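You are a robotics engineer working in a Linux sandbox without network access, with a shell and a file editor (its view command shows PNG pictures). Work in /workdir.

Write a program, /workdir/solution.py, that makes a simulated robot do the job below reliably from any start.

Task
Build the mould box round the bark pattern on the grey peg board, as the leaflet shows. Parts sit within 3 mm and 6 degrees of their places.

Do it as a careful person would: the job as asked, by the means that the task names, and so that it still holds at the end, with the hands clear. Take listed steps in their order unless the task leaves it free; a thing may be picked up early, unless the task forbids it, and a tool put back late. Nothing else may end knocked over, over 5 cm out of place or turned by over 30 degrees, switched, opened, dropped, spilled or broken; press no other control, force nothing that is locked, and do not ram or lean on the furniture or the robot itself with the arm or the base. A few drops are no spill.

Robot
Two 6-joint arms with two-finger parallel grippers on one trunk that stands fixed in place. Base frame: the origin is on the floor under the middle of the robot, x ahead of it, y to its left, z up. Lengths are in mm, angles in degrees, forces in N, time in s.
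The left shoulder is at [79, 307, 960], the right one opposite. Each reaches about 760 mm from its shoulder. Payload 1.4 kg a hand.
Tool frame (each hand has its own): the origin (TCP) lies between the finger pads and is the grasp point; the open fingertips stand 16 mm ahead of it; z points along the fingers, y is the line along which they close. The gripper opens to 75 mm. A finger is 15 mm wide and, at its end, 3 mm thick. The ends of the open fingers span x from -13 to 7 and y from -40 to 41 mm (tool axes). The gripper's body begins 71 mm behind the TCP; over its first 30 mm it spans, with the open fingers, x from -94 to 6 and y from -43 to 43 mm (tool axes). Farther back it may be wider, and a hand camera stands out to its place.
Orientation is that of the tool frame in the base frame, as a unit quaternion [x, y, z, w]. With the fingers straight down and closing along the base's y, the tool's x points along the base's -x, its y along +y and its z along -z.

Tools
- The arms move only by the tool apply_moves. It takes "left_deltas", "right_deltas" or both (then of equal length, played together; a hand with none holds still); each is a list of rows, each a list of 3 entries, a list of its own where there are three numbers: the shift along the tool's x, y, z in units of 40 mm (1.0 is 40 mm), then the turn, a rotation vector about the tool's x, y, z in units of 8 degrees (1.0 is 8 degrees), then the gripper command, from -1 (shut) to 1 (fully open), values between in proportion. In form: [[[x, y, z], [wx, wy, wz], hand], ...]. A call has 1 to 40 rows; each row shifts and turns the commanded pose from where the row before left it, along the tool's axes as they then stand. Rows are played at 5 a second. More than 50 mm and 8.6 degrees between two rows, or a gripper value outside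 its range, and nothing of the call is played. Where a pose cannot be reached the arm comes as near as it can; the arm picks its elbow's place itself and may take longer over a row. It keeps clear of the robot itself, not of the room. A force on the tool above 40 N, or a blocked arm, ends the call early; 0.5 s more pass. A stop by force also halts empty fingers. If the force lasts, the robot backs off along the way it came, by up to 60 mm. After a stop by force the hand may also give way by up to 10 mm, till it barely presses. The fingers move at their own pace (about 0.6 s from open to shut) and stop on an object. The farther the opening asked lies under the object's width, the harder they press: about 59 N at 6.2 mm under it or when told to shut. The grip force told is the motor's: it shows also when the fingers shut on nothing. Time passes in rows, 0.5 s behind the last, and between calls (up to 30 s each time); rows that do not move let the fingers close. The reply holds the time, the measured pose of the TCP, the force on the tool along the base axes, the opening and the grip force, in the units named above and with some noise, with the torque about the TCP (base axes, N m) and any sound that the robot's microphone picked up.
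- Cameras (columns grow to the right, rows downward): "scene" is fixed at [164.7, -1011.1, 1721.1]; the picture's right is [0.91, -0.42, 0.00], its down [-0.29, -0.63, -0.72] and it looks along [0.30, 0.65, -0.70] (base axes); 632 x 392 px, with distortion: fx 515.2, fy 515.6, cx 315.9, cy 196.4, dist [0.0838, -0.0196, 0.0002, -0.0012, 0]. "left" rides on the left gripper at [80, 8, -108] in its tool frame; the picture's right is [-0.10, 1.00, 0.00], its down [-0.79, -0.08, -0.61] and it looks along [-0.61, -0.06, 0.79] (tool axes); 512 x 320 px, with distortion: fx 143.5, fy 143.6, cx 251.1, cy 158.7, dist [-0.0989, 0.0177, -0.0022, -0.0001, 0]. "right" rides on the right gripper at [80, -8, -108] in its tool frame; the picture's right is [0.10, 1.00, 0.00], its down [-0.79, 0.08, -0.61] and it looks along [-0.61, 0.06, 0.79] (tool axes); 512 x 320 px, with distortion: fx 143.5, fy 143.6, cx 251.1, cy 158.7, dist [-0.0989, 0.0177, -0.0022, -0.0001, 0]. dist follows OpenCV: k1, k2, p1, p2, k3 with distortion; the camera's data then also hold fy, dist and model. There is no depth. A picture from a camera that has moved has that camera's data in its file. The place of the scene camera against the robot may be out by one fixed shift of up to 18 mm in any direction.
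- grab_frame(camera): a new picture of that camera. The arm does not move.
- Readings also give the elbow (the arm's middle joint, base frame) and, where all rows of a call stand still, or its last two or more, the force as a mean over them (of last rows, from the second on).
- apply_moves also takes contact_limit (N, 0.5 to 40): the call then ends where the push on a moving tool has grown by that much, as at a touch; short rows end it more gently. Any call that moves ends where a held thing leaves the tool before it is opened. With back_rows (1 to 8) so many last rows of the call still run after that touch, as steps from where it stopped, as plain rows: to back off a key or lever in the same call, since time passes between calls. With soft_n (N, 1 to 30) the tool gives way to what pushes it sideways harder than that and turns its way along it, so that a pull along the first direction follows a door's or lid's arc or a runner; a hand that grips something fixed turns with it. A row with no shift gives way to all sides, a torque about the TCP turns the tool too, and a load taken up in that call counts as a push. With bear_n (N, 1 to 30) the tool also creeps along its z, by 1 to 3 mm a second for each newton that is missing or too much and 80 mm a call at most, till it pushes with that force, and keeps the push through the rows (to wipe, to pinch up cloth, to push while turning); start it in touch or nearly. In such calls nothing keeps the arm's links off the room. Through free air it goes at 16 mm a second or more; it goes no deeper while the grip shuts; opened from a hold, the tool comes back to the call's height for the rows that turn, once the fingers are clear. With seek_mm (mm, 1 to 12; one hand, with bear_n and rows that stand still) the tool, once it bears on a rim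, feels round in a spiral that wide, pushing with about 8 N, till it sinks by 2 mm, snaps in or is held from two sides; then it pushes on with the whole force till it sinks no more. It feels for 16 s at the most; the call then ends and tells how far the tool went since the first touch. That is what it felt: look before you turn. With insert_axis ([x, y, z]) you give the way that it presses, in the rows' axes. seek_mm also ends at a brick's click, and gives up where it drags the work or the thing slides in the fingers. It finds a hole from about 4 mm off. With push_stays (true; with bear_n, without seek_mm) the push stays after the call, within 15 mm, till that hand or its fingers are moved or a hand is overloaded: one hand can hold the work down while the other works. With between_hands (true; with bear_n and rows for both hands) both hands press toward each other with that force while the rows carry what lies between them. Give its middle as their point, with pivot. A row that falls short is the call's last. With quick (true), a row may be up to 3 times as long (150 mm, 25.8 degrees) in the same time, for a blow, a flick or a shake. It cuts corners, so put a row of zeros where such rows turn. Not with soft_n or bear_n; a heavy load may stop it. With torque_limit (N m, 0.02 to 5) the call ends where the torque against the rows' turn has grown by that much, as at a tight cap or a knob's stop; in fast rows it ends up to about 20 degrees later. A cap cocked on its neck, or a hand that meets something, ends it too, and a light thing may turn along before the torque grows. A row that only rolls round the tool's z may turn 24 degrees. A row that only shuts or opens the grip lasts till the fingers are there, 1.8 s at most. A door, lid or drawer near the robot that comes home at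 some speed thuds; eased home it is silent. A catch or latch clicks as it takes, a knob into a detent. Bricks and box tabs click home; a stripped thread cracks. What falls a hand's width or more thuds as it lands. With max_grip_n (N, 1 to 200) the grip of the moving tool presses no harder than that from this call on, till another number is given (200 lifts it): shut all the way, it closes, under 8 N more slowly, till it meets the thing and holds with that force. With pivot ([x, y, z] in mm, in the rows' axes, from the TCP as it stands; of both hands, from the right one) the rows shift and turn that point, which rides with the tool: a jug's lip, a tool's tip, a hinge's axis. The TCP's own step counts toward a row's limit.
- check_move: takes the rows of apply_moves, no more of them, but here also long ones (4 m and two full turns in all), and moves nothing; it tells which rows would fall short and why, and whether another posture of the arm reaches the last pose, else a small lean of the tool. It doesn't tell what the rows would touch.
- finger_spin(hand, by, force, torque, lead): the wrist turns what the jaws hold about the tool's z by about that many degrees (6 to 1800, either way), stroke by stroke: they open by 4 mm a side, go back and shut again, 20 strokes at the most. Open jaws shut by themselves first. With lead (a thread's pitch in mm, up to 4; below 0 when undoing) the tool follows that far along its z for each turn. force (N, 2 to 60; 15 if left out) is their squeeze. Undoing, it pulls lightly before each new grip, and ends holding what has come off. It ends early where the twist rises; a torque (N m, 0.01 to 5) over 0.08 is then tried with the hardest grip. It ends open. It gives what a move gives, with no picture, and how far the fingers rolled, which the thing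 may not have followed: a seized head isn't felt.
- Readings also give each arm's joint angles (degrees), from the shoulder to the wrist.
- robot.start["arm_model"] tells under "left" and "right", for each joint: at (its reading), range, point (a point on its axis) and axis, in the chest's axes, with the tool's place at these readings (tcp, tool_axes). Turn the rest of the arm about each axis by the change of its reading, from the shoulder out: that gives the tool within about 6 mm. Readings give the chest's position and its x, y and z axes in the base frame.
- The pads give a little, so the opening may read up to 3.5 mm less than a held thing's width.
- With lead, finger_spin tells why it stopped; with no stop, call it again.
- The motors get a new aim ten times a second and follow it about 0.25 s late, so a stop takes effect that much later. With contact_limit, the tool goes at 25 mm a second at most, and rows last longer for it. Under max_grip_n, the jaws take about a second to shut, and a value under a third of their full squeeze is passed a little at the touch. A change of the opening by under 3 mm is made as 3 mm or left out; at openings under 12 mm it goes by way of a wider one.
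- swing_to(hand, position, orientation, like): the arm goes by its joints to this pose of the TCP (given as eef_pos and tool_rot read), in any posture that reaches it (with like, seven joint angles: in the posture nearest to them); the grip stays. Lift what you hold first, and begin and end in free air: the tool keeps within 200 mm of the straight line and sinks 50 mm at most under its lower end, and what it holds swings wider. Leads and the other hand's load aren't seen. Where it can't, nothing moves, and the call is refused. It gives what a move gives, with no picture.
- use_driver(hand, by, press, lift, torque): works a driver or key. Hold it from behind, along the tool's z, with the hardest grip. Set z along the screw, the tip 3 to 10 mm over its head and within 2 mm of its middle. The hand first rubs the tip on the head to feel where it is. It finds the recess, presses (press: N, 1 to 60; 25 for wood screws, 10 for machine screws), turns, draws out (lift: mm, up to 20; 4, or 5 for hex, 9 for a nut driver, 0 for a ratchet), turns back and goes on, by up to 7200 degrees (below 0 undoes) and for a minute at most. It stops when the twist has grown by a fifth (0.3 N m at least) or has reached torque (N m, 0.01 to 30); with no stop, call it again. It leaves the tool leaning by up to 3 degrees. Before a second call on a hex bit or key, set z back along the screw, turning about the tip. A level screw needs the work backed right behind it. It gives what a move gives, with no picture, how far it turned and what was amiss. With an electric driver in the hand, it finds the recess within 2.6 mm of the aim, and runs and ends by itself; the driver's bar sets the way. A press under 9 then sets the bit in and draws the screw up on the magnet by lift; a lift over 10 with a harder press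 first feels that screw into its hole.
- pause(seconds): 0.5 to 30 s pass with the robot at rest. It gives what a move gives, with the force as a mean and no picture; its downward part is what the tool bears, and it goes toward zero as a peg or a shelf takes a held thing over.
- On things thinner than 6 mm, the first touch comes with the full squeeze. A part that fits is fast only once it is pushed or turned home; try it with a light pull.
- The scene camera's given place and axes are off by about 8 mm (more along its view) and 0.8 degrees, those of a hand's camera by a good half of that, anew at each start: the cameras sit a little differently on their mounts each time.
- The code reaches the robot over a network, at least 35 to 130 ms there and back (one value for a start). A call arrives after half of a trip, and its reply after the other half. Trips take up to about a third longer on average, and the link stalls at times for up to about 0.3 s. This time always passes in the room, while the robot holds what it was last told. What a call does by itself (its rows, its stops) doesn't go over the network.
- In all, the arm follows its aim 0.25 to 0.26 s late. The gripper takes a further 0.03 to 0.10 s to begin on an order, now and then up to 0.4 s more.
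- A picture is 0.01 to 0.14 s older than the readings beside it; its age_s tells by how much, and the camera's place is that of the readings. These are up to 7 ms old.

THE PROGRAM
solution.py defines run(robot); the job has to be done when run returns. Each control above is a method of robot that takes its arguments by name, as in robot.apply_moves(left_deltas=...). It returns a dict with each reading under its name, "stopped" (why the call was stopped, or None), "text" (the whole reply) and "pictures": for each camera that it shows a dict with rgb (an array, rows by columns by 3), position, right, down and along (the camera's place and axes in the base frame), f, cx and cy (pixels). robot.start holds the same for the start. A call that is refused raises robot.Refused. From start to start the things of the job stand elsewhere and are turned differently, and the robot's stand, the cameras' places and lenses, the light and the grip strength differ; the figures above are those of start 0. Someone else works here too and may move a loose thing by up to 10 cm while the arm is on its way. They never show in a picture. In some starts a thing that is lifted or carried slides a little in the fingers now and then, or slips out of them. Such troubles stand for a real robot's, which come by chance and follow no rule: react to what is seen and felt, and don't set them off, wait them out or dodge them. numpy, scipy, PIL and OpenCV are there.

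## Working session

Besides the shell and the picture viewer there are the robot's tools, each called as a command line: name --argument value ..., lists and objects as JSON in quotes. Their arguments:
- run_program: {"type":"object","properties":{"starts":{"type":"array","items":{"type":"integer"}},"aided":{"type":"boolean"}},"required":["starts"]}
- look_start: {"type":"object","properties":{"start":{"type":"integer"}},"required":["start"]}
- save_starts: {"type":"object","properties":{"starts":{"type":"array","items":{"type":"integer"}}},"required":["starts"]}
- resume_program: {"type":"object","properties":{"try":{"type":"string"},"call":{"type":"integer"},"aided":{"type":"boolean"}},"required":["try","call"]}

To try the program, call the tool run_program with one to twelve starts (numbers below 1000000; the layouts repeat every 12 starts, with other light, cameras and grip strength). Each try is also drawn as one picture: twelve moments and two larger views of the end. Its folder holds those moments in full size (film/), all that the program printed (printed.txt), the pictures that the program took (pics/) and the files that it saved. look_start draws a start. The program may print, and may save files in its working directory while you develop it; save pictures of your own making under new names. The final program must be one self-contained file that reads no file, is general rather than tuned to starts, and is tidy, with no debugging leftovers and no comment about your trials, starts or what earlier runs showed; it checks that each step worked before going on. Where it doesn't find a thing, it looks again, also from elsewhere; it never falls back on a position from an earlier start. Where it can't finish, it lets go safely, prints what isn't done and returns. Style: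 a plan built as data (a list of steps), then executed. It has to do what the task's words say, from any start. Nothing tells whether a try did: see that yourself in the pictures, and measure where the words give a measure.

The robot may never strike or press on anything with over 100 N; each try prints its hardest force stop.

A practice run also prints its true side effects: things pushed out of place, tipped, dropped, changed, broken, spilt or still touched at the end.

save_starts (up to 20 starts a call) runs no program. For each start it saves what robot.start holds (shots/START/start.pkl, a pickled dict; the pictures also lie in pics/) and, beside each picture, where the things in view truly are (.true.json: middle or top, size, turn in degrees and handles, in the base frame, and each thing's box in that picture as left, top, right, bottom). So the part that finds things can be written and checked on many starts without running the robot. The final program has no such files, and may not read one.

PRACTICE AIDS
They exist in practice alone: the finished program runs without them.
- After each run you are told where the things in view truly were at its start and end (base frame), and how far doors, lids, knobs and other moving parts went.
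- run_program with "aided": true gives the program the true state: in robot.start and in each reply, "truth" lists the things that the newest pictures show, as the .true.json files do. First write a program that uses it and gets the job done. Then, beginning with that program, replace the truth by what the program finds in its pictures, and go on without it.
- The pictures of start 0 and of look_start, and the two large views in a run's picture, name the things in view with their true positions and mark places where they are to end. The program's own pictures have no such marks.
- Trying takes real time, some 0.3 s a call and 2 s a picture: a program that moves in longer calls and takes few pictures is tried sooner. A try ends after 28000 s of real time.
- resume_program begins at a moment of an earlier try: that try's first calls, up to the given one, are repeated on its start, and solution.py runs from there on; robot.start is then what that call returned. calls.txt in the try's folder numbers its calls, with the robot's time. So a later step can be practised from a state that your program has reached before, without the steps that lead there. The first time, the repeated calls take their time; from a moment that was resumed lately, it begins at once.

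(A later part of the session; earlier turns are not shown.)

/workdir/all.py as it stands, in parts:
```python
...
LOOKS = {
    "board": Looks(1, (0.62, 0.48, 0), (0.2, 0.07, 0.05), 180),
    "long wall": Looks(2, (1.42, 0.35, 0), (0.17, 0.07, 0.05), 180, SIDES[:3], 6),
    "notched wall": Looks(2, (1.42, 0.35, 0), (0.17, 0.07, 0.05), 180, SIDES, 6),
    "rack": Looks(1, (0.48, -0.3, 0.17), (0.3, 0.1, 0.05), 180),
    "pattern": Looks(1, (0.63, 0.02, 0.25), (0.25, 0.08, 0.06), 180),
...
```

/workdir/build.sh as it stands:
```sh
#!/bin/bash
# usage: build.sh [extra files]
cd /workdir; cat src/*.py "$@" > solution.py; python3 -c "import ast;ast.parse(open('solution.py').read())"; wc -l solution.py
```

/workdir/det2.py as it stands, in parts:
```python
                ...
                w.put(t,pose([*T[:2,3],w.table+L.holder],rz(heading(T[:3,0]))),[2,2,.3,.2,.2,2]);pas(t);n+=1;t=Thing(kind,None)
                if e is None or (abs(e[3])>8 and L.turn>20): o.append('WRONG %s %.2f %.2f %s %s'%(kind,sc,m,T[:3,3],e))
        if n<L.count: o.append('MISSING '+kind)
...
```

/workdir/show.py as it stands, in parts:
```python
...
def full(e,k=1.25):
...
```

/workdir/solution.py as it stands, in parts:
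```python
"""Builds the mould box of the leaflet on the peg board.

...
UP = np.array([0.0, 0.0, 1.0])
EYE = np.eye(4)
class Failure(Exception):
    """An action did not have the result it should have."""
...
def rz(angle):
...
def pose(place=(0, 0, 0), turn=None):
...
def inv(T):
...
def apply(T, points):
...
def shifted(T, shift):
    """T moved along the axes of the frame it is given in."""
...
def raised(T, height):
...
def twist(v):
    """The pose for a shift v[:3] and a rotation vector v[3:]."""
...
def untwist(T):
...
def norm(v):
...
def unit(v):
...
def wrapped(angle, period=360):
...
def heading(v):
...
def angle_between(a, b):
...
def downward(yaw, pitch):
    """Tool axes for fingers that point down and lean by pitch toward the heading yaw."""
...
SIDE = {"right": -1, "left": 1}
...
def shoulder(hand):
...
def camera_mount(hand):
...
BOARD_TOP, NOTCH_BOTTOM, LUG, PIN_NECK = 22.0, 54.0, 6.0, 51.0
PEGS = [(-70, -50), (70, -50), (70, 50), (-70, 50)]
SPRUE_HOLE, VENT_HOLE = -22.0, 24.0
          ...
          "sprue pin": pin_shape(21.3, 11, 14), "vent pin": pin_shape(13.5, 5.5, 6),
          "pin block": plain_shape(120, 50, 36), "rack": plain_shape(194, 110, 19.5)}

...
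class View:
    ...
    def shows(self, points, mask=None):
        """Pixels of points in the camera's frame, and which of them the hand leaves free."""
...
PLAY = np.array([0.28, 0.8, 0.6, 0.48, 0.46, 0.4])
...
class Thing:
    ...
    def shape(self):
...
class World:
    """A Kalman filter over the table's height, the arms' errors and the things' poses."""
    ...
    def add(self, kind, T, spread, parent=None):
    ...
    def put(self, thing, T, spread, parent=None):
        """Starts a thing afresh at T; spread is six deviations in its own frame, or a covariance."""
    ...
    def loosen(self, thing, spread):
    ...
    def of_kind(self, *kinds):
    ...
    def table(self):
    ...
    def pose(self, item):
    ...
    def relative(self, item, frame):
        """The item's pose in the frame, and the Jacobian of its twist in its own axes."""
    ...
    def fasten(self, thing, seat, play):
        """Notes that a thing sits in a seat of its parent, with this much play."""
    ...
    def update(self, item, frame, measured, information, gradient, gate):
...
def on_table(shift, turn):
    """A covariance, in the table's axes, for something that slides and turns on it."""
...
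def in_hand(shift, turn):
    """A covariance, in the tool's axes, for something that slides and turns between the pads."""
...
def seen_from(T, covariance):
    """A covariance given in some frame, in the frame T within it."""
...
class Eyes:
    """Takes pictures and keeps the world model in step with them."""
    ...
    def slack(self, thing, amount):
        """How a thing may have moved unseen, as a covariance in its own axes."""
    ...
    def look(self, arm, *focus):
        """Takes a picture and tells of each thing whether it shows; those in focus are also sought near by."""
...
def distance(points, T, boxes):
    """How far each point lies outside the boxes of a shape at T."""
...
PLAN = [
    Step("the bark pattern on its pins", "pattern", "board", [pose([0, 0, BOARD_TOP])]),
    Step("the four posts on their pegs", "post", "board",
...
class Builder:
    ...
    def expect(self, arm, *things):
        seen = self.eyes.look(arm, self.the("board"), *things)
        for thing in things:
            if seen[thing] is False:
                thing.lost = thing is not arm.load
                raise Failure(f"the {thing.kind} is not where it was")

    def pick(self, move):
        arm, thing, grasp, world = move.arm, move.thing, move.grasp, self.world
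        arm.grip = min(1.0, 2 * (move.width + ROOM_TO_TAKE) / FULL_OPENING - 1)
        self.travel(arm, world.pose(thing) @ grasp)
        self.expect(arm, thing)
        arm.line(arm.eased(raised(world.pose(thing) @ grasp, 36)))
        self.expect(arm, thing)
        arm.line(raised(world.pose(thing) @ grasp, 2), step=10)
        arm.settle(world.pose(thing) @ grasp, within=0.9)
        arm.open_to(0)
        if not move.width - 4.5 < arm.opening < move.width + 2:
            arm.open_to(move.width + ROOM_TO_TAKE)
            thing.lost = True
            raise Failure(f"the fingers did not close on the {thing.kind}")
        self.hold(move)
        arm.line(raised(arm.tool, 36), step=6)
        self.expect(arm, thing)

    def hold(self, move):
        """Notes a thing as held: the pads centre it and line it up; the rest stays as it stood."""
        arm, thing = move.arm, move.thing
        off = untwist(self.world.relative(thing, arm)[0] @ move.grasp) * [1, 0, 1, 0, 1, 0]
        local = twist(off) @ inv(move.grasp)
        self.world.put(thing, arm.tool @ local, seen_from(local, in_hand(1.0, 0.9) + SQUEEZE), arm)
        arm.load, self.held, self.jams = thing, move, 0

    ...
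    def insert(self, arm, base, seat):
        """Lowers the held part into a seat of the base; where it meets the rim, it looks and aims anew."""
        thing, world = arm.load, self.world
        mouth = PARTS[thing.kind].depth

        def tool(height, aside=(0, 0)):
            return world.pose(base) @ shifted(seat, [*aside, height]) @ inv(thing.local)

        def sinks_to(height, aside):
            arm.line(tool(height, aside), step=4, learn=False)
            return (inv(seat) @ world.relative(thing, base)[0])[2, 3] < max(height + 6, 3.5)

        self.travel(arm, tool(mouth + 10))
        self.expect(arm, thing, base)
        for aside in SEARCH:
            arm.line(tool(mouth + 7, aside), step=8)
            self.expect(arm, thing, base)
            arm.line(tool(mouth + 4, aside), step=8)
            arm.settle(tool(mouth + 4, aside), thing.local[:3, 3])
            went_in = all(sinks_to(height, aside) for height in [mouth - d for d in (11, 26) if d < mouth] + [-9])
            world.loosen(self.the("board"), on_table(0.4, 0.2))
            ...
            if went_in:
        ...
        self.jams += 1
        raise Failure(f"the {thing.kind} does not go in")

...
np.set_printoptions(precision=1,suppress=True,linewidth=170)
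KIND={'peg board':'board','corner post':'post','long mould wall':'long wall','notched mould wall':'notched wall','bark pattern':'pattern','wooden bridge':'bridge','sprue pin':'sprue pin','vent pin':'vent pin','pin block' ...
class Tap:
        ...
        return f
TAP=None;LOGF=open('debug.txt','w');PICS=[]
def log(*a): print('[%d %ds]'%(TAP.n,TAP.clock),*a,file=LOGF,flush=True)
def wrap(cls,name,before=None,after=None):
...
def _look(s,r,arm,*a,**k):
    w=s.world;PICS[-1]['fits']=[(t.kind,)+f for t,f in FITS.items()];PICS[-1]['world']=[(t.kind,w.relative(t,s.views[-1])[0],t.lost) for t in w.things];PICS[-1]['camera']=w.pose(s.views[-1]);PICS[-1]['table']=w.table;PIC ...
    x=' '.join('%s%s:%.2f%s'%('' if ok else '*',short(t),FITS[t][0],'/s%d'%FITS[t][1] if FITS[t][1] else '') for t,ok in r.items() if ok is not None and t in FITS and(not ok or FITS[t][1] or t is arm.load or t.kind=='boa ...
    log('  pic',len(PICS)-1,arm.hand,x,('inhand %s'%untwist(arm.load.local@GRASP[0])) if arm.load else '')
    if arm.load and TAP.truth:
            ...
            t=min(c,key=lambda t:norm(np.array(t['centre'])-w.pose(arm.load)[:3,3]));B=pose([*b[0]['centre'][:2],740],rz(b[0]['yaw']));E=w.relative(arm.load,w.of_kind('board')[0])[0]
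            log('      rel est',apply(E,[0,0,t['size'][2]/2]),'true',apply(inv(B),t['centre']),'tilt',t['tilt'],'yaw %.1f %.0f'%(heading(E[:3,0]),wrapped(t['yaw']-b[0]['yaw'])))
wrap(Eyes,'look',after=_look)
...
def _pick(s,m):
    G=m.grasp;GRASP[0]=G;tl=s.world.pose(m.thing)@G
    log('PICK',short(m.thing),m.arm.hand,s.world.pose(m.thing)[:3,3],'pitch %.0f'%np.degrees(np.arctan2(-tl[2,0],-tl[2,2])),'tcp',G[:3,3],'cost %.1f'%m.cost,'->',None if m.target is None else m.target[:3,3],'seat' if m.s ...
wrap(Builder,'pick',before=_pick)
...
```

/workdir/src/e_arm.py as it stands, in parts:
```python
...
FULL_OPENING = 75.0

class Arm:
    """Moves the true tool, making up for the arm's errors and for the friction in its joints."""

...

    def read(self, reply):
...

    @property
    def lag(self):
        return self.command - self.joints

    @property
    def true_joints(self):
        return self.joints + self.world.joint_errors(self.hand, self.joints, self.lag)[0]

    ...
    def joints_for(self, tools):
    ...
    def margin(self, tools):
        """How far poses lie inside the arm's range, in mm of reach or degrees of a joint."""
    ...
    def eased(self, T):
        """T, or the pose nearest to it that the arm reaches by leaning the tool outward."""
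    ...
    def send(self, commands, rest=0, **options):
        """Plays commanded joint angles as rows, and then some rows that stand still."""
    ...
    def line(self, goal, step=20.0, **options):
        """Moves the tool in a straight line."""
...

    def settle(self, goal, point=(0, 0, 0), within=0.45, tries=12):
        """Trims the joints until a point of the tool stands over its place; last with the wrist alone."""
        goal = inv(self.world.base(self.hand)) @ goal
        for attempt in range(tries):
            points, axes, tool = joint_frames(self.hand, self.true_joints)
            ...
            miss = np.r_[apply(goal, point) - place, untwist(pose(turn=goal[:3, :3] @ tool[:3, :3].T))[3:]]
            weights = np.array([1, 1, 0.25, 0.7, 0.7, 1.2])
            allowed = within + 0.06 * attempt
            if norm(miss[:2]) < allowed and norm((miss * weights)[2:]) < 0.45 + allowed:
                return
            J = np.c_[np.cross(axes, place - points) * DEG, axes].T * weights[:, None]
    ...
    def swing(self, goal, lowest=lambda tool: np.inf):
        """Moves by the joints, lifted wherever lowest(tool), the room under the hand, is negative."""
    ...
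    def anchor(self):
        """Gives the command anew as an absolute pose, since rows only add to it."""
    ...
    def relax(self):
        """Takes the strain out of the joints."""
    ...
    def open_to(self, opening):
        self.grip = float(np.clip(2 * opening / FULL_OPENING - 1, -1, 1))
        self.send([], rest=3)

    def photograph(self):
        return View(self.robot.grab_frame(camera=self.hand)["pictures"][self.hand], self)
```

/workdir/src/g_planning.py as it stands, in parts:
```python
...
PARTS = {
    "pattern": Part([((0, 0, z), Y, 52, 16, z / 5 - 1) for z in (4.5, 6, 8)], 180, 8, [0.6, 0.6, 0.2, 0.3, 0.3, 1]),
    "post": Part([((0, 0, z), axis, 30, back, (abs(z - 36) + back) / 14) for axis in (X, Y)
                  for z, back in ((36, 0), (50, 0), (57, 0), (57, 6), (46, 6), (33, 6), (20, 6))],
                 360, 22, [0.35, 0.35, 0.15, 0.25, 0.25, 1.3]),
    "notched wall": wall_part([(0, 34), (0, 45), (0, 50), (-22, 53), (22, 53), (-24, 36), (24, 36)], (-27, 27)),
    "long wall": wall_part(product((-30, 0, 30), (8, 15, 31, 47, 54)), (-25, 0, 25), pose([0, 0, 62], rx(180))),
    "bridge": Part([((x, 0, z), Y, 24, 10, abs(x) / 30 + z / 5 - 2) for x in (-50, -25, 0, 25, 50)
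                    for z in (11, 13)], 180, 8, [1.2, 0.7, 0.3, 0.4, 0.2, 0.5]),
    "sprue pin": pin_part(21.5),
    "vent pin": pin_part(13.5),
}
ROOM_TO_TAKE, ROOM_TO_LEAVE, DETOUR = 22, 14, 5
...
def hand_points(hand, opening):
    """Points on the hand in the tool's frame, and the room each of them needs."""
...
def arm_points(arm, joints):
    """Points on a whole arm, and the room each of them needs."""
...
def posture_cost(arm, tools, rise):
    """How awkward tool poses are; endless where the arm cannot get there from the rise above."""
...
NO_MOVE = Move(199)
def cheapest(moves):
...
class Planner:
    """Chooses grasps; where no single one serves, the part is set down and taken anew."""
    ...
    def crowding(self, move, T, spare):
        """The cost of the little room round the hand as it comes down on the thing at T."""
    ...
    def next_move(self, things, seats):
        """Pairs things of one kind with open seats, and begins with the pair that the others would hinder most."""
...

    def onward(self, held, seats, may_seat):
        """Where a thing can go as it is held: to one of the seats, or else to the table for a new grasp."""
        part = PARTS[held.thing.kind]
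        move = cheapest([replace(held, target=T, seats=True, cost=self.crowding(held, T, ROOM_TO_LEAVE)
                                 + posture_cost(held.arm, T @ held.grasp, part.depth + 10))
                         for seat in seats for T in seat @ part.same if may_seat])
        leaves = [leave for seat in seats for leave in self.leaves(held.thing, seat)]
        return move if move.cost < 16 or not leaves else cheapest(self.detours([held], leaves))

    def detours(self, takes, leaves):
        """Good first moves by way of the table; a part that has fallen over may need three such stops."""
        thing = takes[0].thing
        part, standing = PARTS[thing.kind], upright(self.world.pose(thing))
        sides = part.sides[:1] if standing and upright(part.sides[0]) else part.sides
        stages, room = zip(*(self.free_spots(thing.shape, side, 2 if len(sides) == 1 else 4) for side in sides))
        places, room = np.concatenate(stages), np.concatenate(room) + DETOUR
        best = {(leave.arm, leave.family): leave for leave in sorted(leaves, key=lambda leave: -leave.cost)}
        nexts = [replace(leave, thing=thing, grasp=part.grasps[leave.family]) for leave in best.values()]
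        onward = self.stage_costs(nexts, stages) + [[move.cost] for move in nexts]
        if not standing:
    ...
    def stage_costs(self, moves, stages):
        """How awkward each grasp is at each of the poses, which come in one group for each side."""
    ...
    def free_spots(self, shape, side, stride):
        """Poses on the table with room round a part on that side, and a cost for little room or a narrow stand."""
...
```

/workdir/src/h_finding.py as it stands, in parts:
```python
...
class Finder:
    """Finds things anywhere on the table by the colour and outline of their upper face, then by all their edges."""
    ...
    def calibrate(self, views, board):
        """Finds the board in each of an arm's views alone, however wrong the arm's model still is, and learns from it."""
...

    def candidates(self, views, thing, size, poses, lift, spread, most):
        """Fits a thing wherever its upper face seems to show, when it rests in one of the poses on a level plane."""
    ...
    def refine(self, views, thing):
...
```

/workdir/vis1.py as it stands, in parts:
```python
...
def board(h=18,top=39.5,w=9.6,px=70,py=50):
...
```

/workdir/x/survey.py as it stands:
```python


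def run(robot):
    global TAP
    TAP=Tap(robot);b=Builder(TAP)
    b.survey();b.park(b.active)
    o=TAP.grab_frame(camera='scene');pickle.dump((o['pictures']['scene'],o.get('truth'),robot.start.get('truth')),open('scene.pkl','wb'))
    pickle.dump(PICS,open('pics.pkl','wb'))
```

```bash
cd /workdir && cat > src/i_traffic.py <<'EOF'
# ---------------------------------------------------------------------- moving about

PARK = {"right": pose([250, -400, 1030], downward(0, 15)), "left": pose([260, 340, 1030], downward(0, 15))}
OPEN_AIR = np.array([[170, -540, 0], [630, 300, 1300]])
WATCH_POSES = np.array([pose([x, y, 0], downward(yaw, pitch)) for x, y, yaw, pitch
                        in product(range(210, 561, 35), range(-460, 261, 35), range(-150, 151, 25), (0, 25))])


class Traffic:
    """Keeps the arms above the things and out of each other's way: one works, the other is parked or watches."""

    def __init__(self, eyes):
        self.eyes, self.world, self.arms = eyes, eyes.world, eyes.arms
        self.worker = self.watcher = None

    def headroom(self, arm):
        """A function of the tool's pose: how far the hand and its load are above everything else."""
        world = self.world
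        top = max([apply(world.pose(thing), thing.shape.corners)[:, 2].max() for thing in world.things if thing.stands]
                  + [world.table + 75])
        points, needs = hand_points(arm.hand, FULL_OPENING)
        if arm.load:
            points, needs = np.r_[points, apply(arm.load.local, arm.load.shape.corners)], np.r_[needs, np.full(8, 10)]
        return lambda tool: (apply(tool, points)[:, 2] - needs).min() - top - 22

    def rise(self, arm):
        missing = -self.headroom(arm)(arm.tool)
        if missing > 4:
            arm.line(arm.eased(raised(arm.tool, missing)))

    def park(self, arm):
        self.rise(arm)
        arm.swing(PARK[arm.hand], self.headroom(arm))

    def clear_for(self, arm):
        """Parks whichever arm would be in this one's way."""
        if self.watcher:
            self.park(self.watcher)
            self.watcher = None
        if self.worker not in (None, arm):
            self.park(self.worker)
        self.worker = arm

    def travel(self, arm, goal):
        """Brings the hand over the goal, above everything."""
        self.clear_for(arm)
        self.rise(arm)
        room = self.headroom(arm)
        arm.swing(arm.eased(raised(goal, max(0, -room(goal)))), room)

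    def watch(self, tools):
        """Brings the other hand to where it sees the worker's load from the side, clear of these poses of the worker."""
        worker, world = self.worker, self.world
        arm = next(arm for arm in self.arms if arm is not worker)
        room, load = self.headroom(arm), apply(tools[0] @ worker.load.local, worker.load.shape.corners)
        poses = WATCH_POSES[norm(WATCH_POSES[:, :2, 3] - load.mean(0)[:2]) < 330]
        poses[:, 2, 3] = -min(room(T) for T in WATCH_POSES[:2])
        poses = poses[arm.margin(poses) > 6]
        cameras = poses @ world.mount(arm.hand)
        rays = load - cameras[:, None, :3, 3]
        shown = next(view for view in self.eyes.views if view.arm is arm).shows(rays @ cameras[:, :3, :3])[1].mean(1)
        side_on = np.minimum(abs(unit(rays.mean(1)) @ tools[0][:3, 1]), 0.8)
        worth = shown ** 2 * side_on * (250 / np.maximum(norm(rays.mean(1)), 200)) ** 2
        others, keep = map(np.concatenate, zip(*(arm_points(worker, worker.joints_for(T)) for T in tools + [worker.tool])))

        def is_clear(joints):
            points, needs = arm_points(arm, joints)
            return (norm(points[:, None] - others) - needs[:, None] - keep).min() > 30

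        for T in poses[np.argsort(-worth)[:np.sum(worth > 0.08)]]:
            hand = apply(T, hand_points(arm.hand, FULL_OPENING)[0])
            if ((hand > OPEN_AIR[0]) & (hand < OPEN_AIR[1])).all() and all(map(is_clear, np.linspace(arm.joints_for(T), arm.joints, 7))):
                self.watcher, arm.grip = arm, 1.0
                arm.swing(T, room)
                return
EOF
cat > src/j_job.py <<'EOF'
# -------------------------------------------------------------------------- building

# For each kind of part: what it sits on, and its poses there.
SEATS = {
    "pattern": ("board", [pose([0, 0, BOARD_TOP])]),
    "post": ("board", [pose([*peg, BOARD_TOP], rz(90 * k)) for k, peg in enumerate(PEGS)]),
    "notched wall": ("board", [pose([x, 0, BOARD_TOP], rz(90)) for x in (-70, 70)]),
    "long wall": ("board", [pose([0, y, BOARD_TOP]) for y in (-50, 50)]),
    "bridge": ("board", [pose([0, 0, BOARD_TOP + NOTCH_BOTTOM - LUG])]),
    "sprue pin": ("bridge", [pose([SPRUE_HOLE, 0, 22.5 - PIN_NECK])]),
    "vent pin": ("bridge", [pose([VENT_HOLE, 0, 21 - PIN_NECK])]),
}
# Where the hands look over the table from: x, y, z, yaw and pitch.
SURVEY = {"right": [(320, -130, 950, 10, 0), (390, -40, 950, 75, 15), (500, -130, 940, -15, 22), (580, -290, 940, 10, 28),
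                    (380, -280, 950, 50, 0), (320, -480, 950, -10, 0), (500, -490, 940, -35, 22), (410, -230, 940, -70, 15)],
          "left": [(330, 110, 950, -10, 0), (390, 30, 950, -85, 15), (520, 80, 940, -10, 28), (540, 230, 950, -10, 24),
                   (350, 250, 960, -30, 0), (410, 160, 950, 50, 15)]}
AIMS = [(0, 0)] * 3 + [(1, 0), (-1, 0), (0, 1), (0, -1), (1.5, 1.5), (-1.5, -1.5), (1.5, -1.5), (-1.5, 1.5)]
SQUEEZE = np.diag(np.square([0, 0.3, 0, 0.4, 0, 0.4]))


class Stuck(Exception):
    """There is no way to go on."""


def differs(A, B, shift, turn):
    change = untwist(inv(A) @ B)
    return norm(change[:3]) > shift or norm(change[3:]) > turn


class Builder:
    """The plan's actions.  Each returns True if it has nothing left to do, and else makes one move."""

    def __init__(self, robot):
        self.world = World()
        for kind, looks in LOOKS.items():
            for _ in range(looks.count):
                self.world.add(kind)
        self.arms = [Arm(robot, self.world, hand) for hand in SIDE]
        self.eyes = Eyes(self.world, self.arms)
        self.finder, self.traffic, self.board = Finder(self.eyes), Traffic(self.eyes), self.world.things[0]
        self.calibrated, self.given_up = [], set()
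        self.held, self.jammed, self.inspections = None, False, 0

    def planner(self):
        return Planner(self.world, self.arms, self.eyes.bare)

    # ---- looking

    def tour(self, stops, *focus):
        """Takes a picture at each stop; gives the views, and what each of them shows."""
        views, seen = [], []
        for arm, goal in stops:
            self.traffic.travel(arm, goal)
            seen.append(self.eyes.look(arm, *focus))
            views.append(self.eyes.views[-1])
        return views, seen

    def stops_round(self, thing):
        point = apply(self.world.pose(thing), thing.shape.middle)
        arm = self.held.arm if self.held else min(self.arms, key=lambda arm: norm(point - shoulder(arm.hand)))
        yaws = heading(point - shoulder(arm.hand)) + np.array([-65, 0, 65])
        places = [np.clip(point - 80 * rz(yaw)[:, 0], [250, -520, 890], [590, 250, 890]) for yaw in yaws]
        return [(arm, pose(place, downward(yaw, 8))) for place, yaw in zip(places, yaws)]

    def stops_over_table(self, shift):
        return [(arm, pose(np.add(stop[:3], shift), downward(*stop[3:]))) for arm in self.arms for stop in SURVEY[arm.hand]]

    def missing(self):
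        return [thing for thing in self.world.things if thing.lost and thing not in self.given_up]

    def find(self):
        """Looks for what is missing: round where it was, then all over the table, then from other places."""
        if not self.missing():
            return True
        known, views = [thing for thing in self.missing() if thing.votes is not None], []
        rounds = [[stop for thing in known for stop in self.stops_round(thing)],
                  self.stops_over_table((0, 0, 0)), self.stops_over_table((-35, 40, -25))]
        for stops in filter(len, rounds):
            views += self.tour(stops)[0]
            for arm in self.arms:
                if arm not in self.calibrated and self.finder.calibrate([view for view in views if view.arm is arm], self.board):
                    self.calibrated.append(arm)
                    self.finder.refine([view for view in views if view.arm in self.calibrated], self.board)
            for kind in LOOKS if len(self.calibrated) == len(self.arms) else ():
                hints = [self.world.pose(thing) for thing in known if thing.kind == kind and thing.lost]
                seats = self.open_seats(kind) if hints and kind in SEATS else []
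                self.finder.find(views, kind, hints + seats, fallen=bool(hints) or stops is rounds[-1])
            if not self.missing():
                return False
        self.given_up.update(self.missing())

    def expect(self, *things):
        """Looks with the working hand, and with the watching one; fails unless the things are about where they should be."""
        arms = filter(None, (self.traffic.worker, self.traffic.watcher))
        looks = [self.eyes.look(arm, self.board, *things) for arm in arms]
        for thing in things:
            verdicts = [seen.get(thing) for seen in looks]
            if thing.lost or False in verdicts and True not in verdicts:
                thing.lost = not thing.held
                raise Failure(f"the {thing.kind} is not where it was")

    def inspect(self):
        """Looks at the box from three sides; a part that does not show in its seat has to be found again."""
        if self.inspections:
            return True
        parts = self.world.of_kind(*SEATS)
        looks = self.tour(self.stops_round(self.board), self.board, *parts)[1]
        self.inspections += 1
        for thing in parts:
            verdicts = [seen.get(thing) for seen in looks]
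            if False in verdicts and True not in verdicts or not self.sits(thing, self.world.pose(thing.parent) @ thing.seat):
                thing.seat, thing.lost = None, True

    # ---- taking and leaving

    def pick(self, move):
        arm, thing, world = move.arm, move.thing, self.world
        planned = world.pose(thing) @ move.grasp

        def tool(height):
            goal = world.pose(thing) @ move.grasp
            if differs(planned, goal, 15, 10) and "pin" not in thing.kind or differs(planned, goal, 15, 45):
                raise Failure(f"the {thing.kind} does not lie as it seemed to")
            return raised(goal, height)

        self.traffic.clear_for(arm)
        arm.grip = grip_for(move.width + ROOM_TO_TAKE)
        self.traffic.travel(arm, planned)
        self.expect(thing)
        arm.line(arm.eased(tool(38)))
        self.expect(thing)
        arm.line(tool(2), step=10)
        arm.settle(tool(0), within=0.9, upward=0.7)
        arm.open_to(0)
        if not move.width - 4.5 < arm.opening < move.width + 2:
            arm.open_to(move.width + ROOM_TO_TAKE)
            thing.lost = True
            raise Failure(f"the fingers did not close on the {thing.kind}")
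        self.hold(move)
        arm.line(raised(arm.tool, 30), step=6)
        self.expect(thing)

    def hold(self, move):
        """Notes a thing as held: the pads centre it and line it up; the rest stays as it stood."""
        arm, thing = move.arm, move.thing
        off = untwist(self.world.relative(thing, arm)[0] @ move.grasp) * [1, 0, 1, 0, 1, 0]
        local = twist(off) @ inv(move.grasp)
        self.world.put(thing, arm.tool @ local, seen_from(local, in_hand(1.0, 0.9) + SQUEEZE), arm)
        arm.load, self.held, self.jammed = thing, move, False

    def release(self, T, parent=None):
        """Lets go of the held thing, which comes to rest at T."""
        arm, thing = self.held.arm, self.held.thing
        arm.relax()
        arm.open_to(arm.opening + ROOM_TO_LEAVE)
        arm.load = self.held = None
        self.world.put(thing, T, [1, 1, 2, 1, 1, 1.5], parent)
        arm.line(arm.eased(raised(arm.tool, 40)), step=8)
        self.expect(thing)

    def insert(self, base, seat):
        """Lowers the held part into a seat of the base; where it meets the rim, it looks and aims anew."""
        arm, thing, world = self.held.arm, self.held.thing, self.world
        mouth, planned = PARTS[thing.kind].depth, inv(thing.local)

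        def tool(height, aside=(0, 0)):
            return world.pose(base) @ shifted(seat, [*aside, height]) @ inv(thing.local)

        def check():
            self.expect(self.board, base, thing)
            if differs(planned, inv(thing.local), 4, 4 if "pin" not in thing.kind else 8):
                raise Failure(f"the {thing.kind} has slid in the fingers")

        def sinks_to(height, aside):
            arm.line(tool(height, aside), step=4, learn=False)
            return (inv(seat) @ world.relative(thing, base)[0])[2, 3] < max(height + 6, 3.5)

        self.traffic.travel(arm, tool(mouth + 10))
        self.traffic.watch([tool(mouth + 7), tool(0)])
        check()
        for aside in AIMS:
            arm.line(tool(mouth + 7, aside), step=8)
            check()
            arm.line(tool(mouth + 4, aside), step=8)
            arm.settle(tool(mouth + 4, aside), thing.local[:3, 3])
            went_in = all(sinks_to(height, aside) for height in [mouth - d for d in (11, 26) if d < mouth] + [-9])
            world.loosen(self.board, on_table(0.4, 0.2))
            world.loosen(thing, self.eyes.slack(thing, 0.5))
            if went_in:
                return self.release(world.pose(base) @ seat, base)
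            self.eyes.look(arm, thing, self.board)
            arm.relax()
        self.jammed = True
        raise Failure(f"the {thing.kind} does not go in")

    def set_down(self, target):
        """Lowers the held thing till the table bears it; from higher up if it is not seen where it should hang."""
        arm, thing = self.held.arm, self.held.thing
        planned = inv(thing.local)
        self.traffic.travel(arm, target @ planned)
        self.traffic.watch([raised(target @ planned, 40), target @ planned])
        for eye in filter(None, (arm, self.traffic.watcher)):
            self.eyes.look(eye, thing)
        if differs(planned, inv(thing.local), 4, 8):
            raise Failure(f"the {thing.kind} has slid in the fingers")
        goal, clear = target @ inv(thing.local), 45 if thing.misses else 5
        arm.line(raised(goal, clear + 1), step=10)
        arm.settle(raised(goal, clear), thing.local[:3, 3], within=1.0)
        for height in range(clear - 11, -30, -10):
            arm.line(raised(goal, height), step=3, learn=False)
            if arm.tool[2, 3] > goal[2, 3] + height + 3.5:
                break
        self.release(shifted(target, (self.world.pose(thing) - target)[:3, 3] * [1, 1, 0]))

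    def recover(self):
        """After a failure: finds out whether the held thing is still in the fingers."""
        for arm in self.arms:
            if arm.stopped:
                arm.anchor()
        if self.held:
            arm, thing = self.held.arm, self.held.thing
            arm.send([], rest=3)
            if arm.opening < self.held.width - 4.5:
                self.world.put(thing, self.world.pose(thing), np.ones(6))
                arm.load, self.held, thing.lost = None, None, True
                self.traffic.rise(arm)
                arm.open_to(FULL_OPENING)

    # ---- mounting

    def open_seats(self, kind):
        base, seats = SEATS[kind]
        taken = [thing.seat[:3, 3] for thing in self.world.of_kind(kind) if thing.seat is not None]
        return [self.world.pose(self.world.of_kind(base)[0]) @ seat for seat in seats
                if not any(norm(seat[:2, 3] - other[:2]) < 5 for other in taken)]

    def sits(self, thing, seat):
        middle, T = pose(thing.shape.middle), self.world.pose(thing)
        off = untwist(inv(seat @ middle) @ T @ middle)
        return norm(off[:3]) < 3.5 and norm(off[3:5]) < 5 and abs(off[5]) < 4 + PARTS[thing.kind].play[5]

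    def mount(self, kind):
        """Brings the parts of a kind into their seats, in any order."""
        world, part = self.world, PARTS[kind]
        base = world.of_kind(SEATS[kind][0])[0]
        loose = [thing for thing in world.of_kind(kind) if thing.seat is None and thing.stands]
        for thing, seat in product(loose, self.open_seats(kind)):
            T = min(seat @ part.same, key=lambda T: norm(untwist(inv(T) @ world.pose(thing))[3:]))
            if self.sits(thing, T):
                world.put(thing, world.pose(thing), [1, 1, 1.5, 0.7, 0.7, 1.2], base)
                world.fasten(thing, inv(world.pose(base)) @ T, part.play)
        loose, seats = [thing for thing in loose if thing.seat is None], self.open_seats(kind)
        if not seats:
            return True
        if not base.stands or not loose and not self.held:
            raise Stuck(f"a {kind if base.stands else base.kind} cannot be found")
        frame = inv(world.pose(base))
        if self.held:
            sure = not self.jammed and self.held.thing.misses < 3 and self.held.thing.kind == kind
            move = self.planner().onward(self.held, self.open_seats(self.held.thing.kind), sure)
        else:
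            in_the_way = [thing for thing in loose if distance(world.pose(thing)[None, :3, 3], world.pose(self.board),
                                                               self.board.shape.bulk[None] + [[0, 0, 0], [0, 0, 99]]) < 0]
            move = self.planner().next_move(in_the_way or loose, seats)
        if move is NO_MOVE:
            raise Stuck(f"no hand can bring the {kind} to its place")
        if not self.held:
            self.pick(move)
        if not move.seats:
            self.set_down(move.target)
        else:
            self.insert(base, frame @ move.target)

    def finish(self):
        """Sets down what is still held, and takes the hands away."""
        for _ in range(3):
            try:
                self.recover()
                if self.held:
                    move = self.planner().onward(self.held, [], False)
                    self.set_down(move.target)
                return self.traffic.clear_for(None)
            except Failure as failure:
                print(failure)


# -------------------------------------------------------------------------- the plan


@dataclass
class Step:
    name: str
    action: object
    arguments: tuple = ()


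PLAN = [
    Step("find the board and the parts", Builder.find),
    Step("set the bark pattern on its pins", Builder.mount, ("pattern",)),
    Step("set the four posts on their pegs", Builder.mount, ("post",)),
    Step("slide the notched walls into the grooves", Builder.mount, ("notched wall",)),
    Step("slide the long walls into the grooves", Builder.mount, ("long wall",)),
    Step("lay the bridge in the notches", Builder.mount, ("bridge",)),
    Step("put the sprue pin in the red hole", Builder.mount, ("sprue pin",)),
    Step("put the vent pin in the yellow hole", Builder.mount, ("vent pin",)),
    Step("check the box from three sides", Builder.inspect),
]
MOST_MOVES = 90


def execute(plan, builder):
    """Always works on the first step that is not done, so a step that comes undone is taken up again."""
    left, failed = plan, False
    for _ in range(MOST_MOVES):
        try:
            if failed:
                builder.recover()
            left, failed = plan, False
            while left[0].action(builder, *left[0].arguments):
                left = left[1:]
                if not left:
                    return left
        except Failure as failure:
            print(f"Trying again: {failure}.")
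            failed = True
        except Stuck as reason:
            print(f"Stopping: {reason}.")
            break
    return left


def run(robot):
    builder = Builder(robot)
    for arm in builder.arms:
        arm.swing(PARK[arm.hand])
    left = execute(PLAN, builder)
    builder.finish()
    print("Not done: " + "; ".join(step.name for step in left) + "." if left else "The mould box is built.")
EOF
python3 - <<'EOF'
def sub(path,a,b,n=1):
    s=open(path).read();assert s.count(a)>=1,(path,a);open(path,'w').write(s.replace(a,b) if n==0 else s.replace(a,b,n))
p='/workdir/src/e_arm.py'
sub(p,'''class Arm:''','''def grip_for(opening):
    return float(np.clip(2 * opening / FULL_OPENING - 1, -1, 1))


class Arm:''')
sub(p,'self.grip = float(np.clip(2 * opening / FULL_OPENING - 1, -1, 1))','self.grip = grip_for(opening)')
sub(p,'within=0.45, tries=12):','within=0.45, upward=0.25):')
sub(p,'for attempt in range(tries):','for attempt in range(12):')
sub(p,'weights = np.array([1, 1, 0.25, 0.7, 0.7, 1.2])','weights = np.array([1, 1, upward, 0.7, 0.7, 1.2])')
sub(p,'''            if norm(miss[:2]) < allowed and norm((miss * weights)[2:]) < 0.45 + allowed:
''','''            if norm(miss[:2]) < allowed and norm((miss * weights)[2:]) < 0.45 + allowed or self.strained:
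''')
sub(p,'''    @property
    def true_joints(self):''','''    @property
    def strained(self):
        """Whether something holds the arm back."""
        return (abs(self.lag) - PLAY).max() > 2

    @property
    def true_joints(self):''')
p='/workdir/src/g_planning.py'
s=open(p).read()
a=s[s.index('    def onward('):s.index('    def detours(')]
sub(p,a,'''    def onward(self, held, seats, may_seat):
        """Where a thing can go as it is now held: to one of the seats, or else to the table for a new grasp."""
        part, held = PARTS[held.thing.kind], replace(held, cost=0, grasp=inv(held.thing.local), seats=False)
        move = cheapest([replace(held, target=T, seats=True, cost=self.crowding(held, T, ROOM_TO_LEAVE)
                                 + posture_cost(held.arm, T @ held.grasp, part.depth + 10))
                         for seat in seats for T in seat @ part.same if may_seat])
        leaves = [leave for seat in seats for leave in self.leaves(held.thing, seat)]
        if move.cost > 16 and leaves:
            move = cheapest([move] + self.detours([held], leaves))
        return self.put_aside(held) if move is NO_MOVE else move

    def put_aside(self, held):
        """The easiest way to set a held thing down on the table."""
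        stages, room = zip(*(self.free_spots(held.thing.shape, side, 4) for side in PARTS[held.thing.kind].sides))
        places, costs = np.concatenate(stages), self.stage_costs([held], stages)[0] + np.concatenate(room)
        return cheapest([replace(held, target=places[k], cost=costs[k] + self.crowding(held, places[k], ROOM_TO_LEAVE))
                         for k in np.argsort(costs)[:40]])

''')
EOF
cat > x/dbg.py <<'EOF'


# ======== development only
import pickle,time,traceback
np.set_printoptions(precision=1,suppress=True,linewidth=170)
KIND={'peg board':'board','corner post':'post','long mould wall':'long wall','notched mould wall':'notched wall','bark pattern':'pattern','wooden bridge':'bridge','sprue pin':'sprue pin','vent pin':'vent pin','pin block':'pin block','wall rack':'rack'}
class Tap:
    def __init__(s,r): s.r=r;s.start=r.start;s.Refused=r.Refused;s.n=0;s.pics=[];s.truth=None;s.last=None;s.clock=0
    def __getattr__(s,name):
        def f(**k):
            try: o=getattr(s.r,name)(**k);s.n+=1
            except s.Refused as e: log('   REFUSED',name,str(e)[:200]);raise
            if name=='grab_frame': s.truth=o.get('truth');s.pic=o['pictures'][k['camera']]
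            else:
                s.last=o;s.clock=o.get('clock',0)
                x=[l for l in o['text'].split('\n') if 'sound' in l or 'heard' in l or 'click' in l or 'thud' in l or 'short' in l]
                if x or o['stopped']: log('   !!',o['stopped'],x)
            return o
        return f
TAP=None;LOGF=open('debug.txt','w');PICS=[];T0=time.time()
def log(*a): print('[%d %ds]'%(TAP.n,TAP.clock),*a,file=LOGF,flush=True)
_print=print
def print(*a,**k):
    if not k: log('PRINT',*a)
    _print(*a,**k)
def wrap(cls,name,before=None,after=None):
    f=getattr(cls,name)
    def g(s,*a,**k):
        if before: before(s,*a,**k)
        r=f(s,*a,**k)
        if after: after(s,r,*a,**k)
        return r
    setattr(cls,name,g)
def short(t): return t.kind.replace(' wall','W').replace(' pin','')+str(t.slot.start//6-18)
def show(T): return '%s yaw %.0f tilt %.0f'%(T[:3,3],heading(T[:3,0]),angle_between(T[:3,2],UP))
FITS={}
def _keep(thing,r,slack): FITS[thing]=(r.support,slack,len(r.points),r.points.uv.astype(np.float16),r.weights>0.3)
wrap(Eyes,'fit',after=lambda s,r,view,thing,slack=0.0:r is not None and not slack and _keep(thing,r,0))
wrap(Eyes,'accept',after=lambda s,r,view,thing,fit,slack=0.0:r and _keep(thing,fit,slack))
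def _photo(s,v,arm):
    FITS.clear();p=dict(TAP.pic);p['rgb']=cv2.imencode('.png',p['rgb'])[1]
    PICS.append(dict(h=arm.hand,pic=p,joints=v.joints,lag=v.lag,opening=v.opening,truth=TAP.truth,call=TAP.n,load=arm.load and arm.load.kind,hands=v.hands))
wrap(Eyes,'photograph',after=_photo)
def _look(s,r,arm,*a,**k):
    w=s.world;PICS[-1]['fits']=[(t.kind,)+f for t,f in FITS.items()];PICS[-1]['world']=[(t.kind,w.relative(t,s.views[-1])[0],t.lost) for t in w.things];PICS[-1]['camera']=w.pose(s.views[-1]);PICS[-1]['table']=w.table;PICS[-1]['mount']=w.mount(arm.hand)
    x=' '.join('%s%s:%.2f%s'%({True:'',False:'*',None:'?'}[ok],short(t),FITS[t][0],'/s%d'%FITS[t][1] if FITS[t][1] else '') for t,ok in r.items() if t in FITS and(ok is False or FITS[t][1] or t in a and len(a)<5 or t.held))
    L=[t for t in w.things if t.held]
    log('  pic',len(PICS)-1,arm.hand,x,('inhand %s'%untwist(L[0].local@GRASP[0])) if L else '')
    if L and TAP.truth:
        c=[t for t in TAP.truth if KIND.get(t['name'])==L[0].kind];b=[t for t in TAP.truth if t['name']=='peg board']
        if c and b:
            t=min(c,key=lambda t:norm(np.array(t['centre'])-w.pose(L[0])[:3,3]));B=pose([*b[0]['centre'][:2],740],rz(b[0]['yaw']));E=w.relative(L[0],w.of_kind('board')[0])[0]
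            log('      rel err',apply(E,[0,0,t['size'][2]/2])-apply(inv(B),t['centre']),'tilt %.0f %.0f'%(angle_between(E[:3,2],UP),t['tilt']),'yaw %.1f %.0f'%(heading(E[:3,0]),wrapped(t['yaw']-b[0]['yaw'])))
wrap(Eyes,'look',after=_look)
GRASP=[EYE]
def pitch(tl): return np.degrees(np.arctan2(-tl[2,0],-tl[2,2]))
def _pick(s,m):
    G=m.grasp;GRASP[0]=G
    log('PICK',short(m.thing),m.arm.hand,show(s.world.pose(m.thing)),'pitch %.0f>%.0f'%(pitch(s.world.pose(m.thing)@G),pitch(m.target@G)),'tcp',G[:3,3],'cost %.1f'%m.cost,'->',show(m.target),'seat' if m.seats else 'stage')
wrap(Builder,'pick',before=_pick)
wrap(Planner,'onward',after=lambda s,m,*a:log('ONWARD',m.cost,m.target is not None and show(m.target),m.seats))
wrap(Builder,'hold',after=lambda s,r,m:log('  hold',m.arm.opening,untwist(m.thing.local@m.grasp)))
def _settle(s,r,goal,point=(0,0,0),**k): log('  settled',apply(s.tool,point)-apply(goal,point),'rot',untwist(inv(goal)@s.tool)[3:],'STRAINED' if s.strained else '')
wrap(Arm,'settle',after=_settle)
wrap(Arm,'swing',after=lambda s,r,*a:s.strained and log('  SWING STRAINED',s.lag))
wrap(Traffic,'watch',after=lambda s,r,tools:log('  watch',s.watcher and (s.watcher.tool[:3,3],'%.0f'%norm((s.watcher.tool@camera_mount(s.watcher.hand)-tools[0])[:3,3]))))
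def _fasten(s,t,seat,play): log('  SEATED',short(t),untwist(inv(seat)@s.relative(t,t.parent)[0]))
wrap(World,'fasten',before=_fasten)
def _line(s,r,goal,**k):
    if k.get('learn') is False: log('  pressed',s.tool[:3,3]-goal[:3,3],'lag',s.lag,'F',TAP.last[s.hand+'_force'],'open',s.opening)
wrap(Arm,'line',after=_line)
def _cands(s,r,views,thing,size,poses,lift,*a):
    if len(PICS)>14: log('   cands',thing.kind,np.array(size),lift,' | '.join('%.2f %.2f %s'%(c.score,c.merit,show(c.pose)) for c in sorted(r,key=lambda c:-c.rank)[:2]))
wrap(Finder,'candidates',after=_cands)
def _adopt(s,r,views,t,T):
    log('ADOPT',short(t),show(s.world.pose(t)))
    if len(PICS)>14:
        c=[x for e in PICS[-3:] for x in e['truth'] or [] if KIND.get(x['name'])==t.kind]
        if c: log('      truth',{k:v for k,v in min(c,key=lambda x:norm(np.array(x['centre'])-T[:3,3])).items() if k in('centre','yaw','tilt')},'est centre',apply(s.world.pose(t),t.shape.middle))
wrap(Finder,'adopt',after=_adopt)
def _vote(s,r,v,t,f):
    if t.votes[1:].max()>0.3 or not t.votes.any(): log('   votes',short(t),t.votes)
wrap(Eyes,'vote',after=_vote)
_run=run
def run(robot):
    global TAP
    TAP=Tap(robot)
    try: _run(TAP)
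    except Exception: print(traceback.format_exc()[-900:])
    log('END real %.0f'%(time.time()-T0),len(PICS),'pics');pickle.dump(PICS,open('pics.pkl','wb'))
EOF
rm x/aided.py x/survey.py; ./build.sh x/dbg.py && python3 -m pyflakes solution.py 2>/dev/null | head
```

```text
2083 solution.py
```

run_program --starts '[10]' --aided true

```text
start 10: the program ran to its end; ended at 927 s after 633 calls; force stops 0; side effects: mb sprue is still touched; picture: runs/016_start10/film.png
truly, at the start (base frame, mm): peg board middle [406.0, -167.0, 762.0], turned -82.0 degrees; corner post middle [262.0, -196.0, 773.0], turned 47.0 degrees; corner post middle [405.0, -492.0, 773.0], turned 55.0 degrees; corner post middle [554.0, -187.0, 773.0], turned 57.0 degrees; corner post middle [549.0, -313.0, 773.0], turned 144.0 degrees; long mould wall middle [520.0, 146.0, 777.0], turned -4.0 degrees; notched mould wall middle [517.0, 96.0, 777.0], turned -4.0 degrees; long mould wall middle [514.0, 47.0, 777.0], turned -4.0 degrees; notched mould wall middle [511.0, -3.0, 777.0], turned -4.0 degrees; bark pattern middle [381.0, 18.0, 749.0], turned 39.0 degrees; wooden bridge middle [338.0, -438.0, 750.0], turned 85.0 degrees; sprue pin middle [537.0, -135.0, 774.0], turned 118.0 degrees; vent pin middle [501.0, -451.0, 779.0], turned -70.0 degrees; silicone beaker middle [365.0, 440.0, 918.0], turned -90.0 degrees; air filter middle [365.0, 365.0, 896.0], turned -90.0 degrees; blue pump valve middle [455.0, 380.0, 905.0], turned -90.0 degrees
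truly, at the end (base frame, mm): peg board middle [406.0, -167.0, 762.0], turned -82.0 degrees; corner post middle [367.0, -244.0, 795.0], turned 9.0 degrees; corner post middle [446.0, -91.0, 795.0], turned -172.0 degrees; corner post middle [466.0, -229.0, 795.0], turned 97.0 degrees; corner post middle [347.0, -105.0, 795.0], turned -82.0 degrees; long mould wall middle [356.0, -174.0, 793.0], turned -82.0 degrees; notched mould wall middle [396.0, -98.0, 793.0], turned 8.0 degrees; long mould wall middle [456.0, -161.0, 793.0], turned 98.0 degrees; notched mould wall middle [415.0, -236.0, 793.0], turned 8.0 degrees; bark pattern middle [406.0, -168.0, 771.0], turned 98.0 degrees; wooden bridge middle [405.0, -166.0, 820.0], turned -82.0 degrees; sprue pin middle [403.0, -142.0, 864.0], turned -162.0 degrees; vent pin middle [501.0, -451.0, 779.0], turned -70.0 degrees; wall rack middle [516.0, 72.0, 750.0], turned -94.0 degrees; pin block middle [490.0, -423.0, 758.0], turned -70.0 degrees; air filter middle [365.0, 365.0, 896.0], turned -90.0 degrees
Trying again: the sprue pin does not go in.
Stopping: no hand can bring the sprue pin to its place.
Traceback (most recent call last):
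  File "solution.py", line 2081, in run
    try: _run(TAP)
         ~~~~^^^^^
  File "solution.py", line 1992, in run
    builder.finish()
    ~~~~~~~~~~~~~~^^
  File "solution.py", line 1936, in finish
    self.set_down(move.target)
    ~~~~~~~~~~~~~^^^^^^^^^^^^^
  File "solution.py", line 1855, in set_down
    self.traffic.travel(arm, target @ planned)
                             ~~~~~~~^~~~~~~~~
ValueError: matmul: Input operand 0 does not have enough dimensions (has 0, gufunc core with signature (n?,k),(k,m?)->(n?,m?) requires 1)
```

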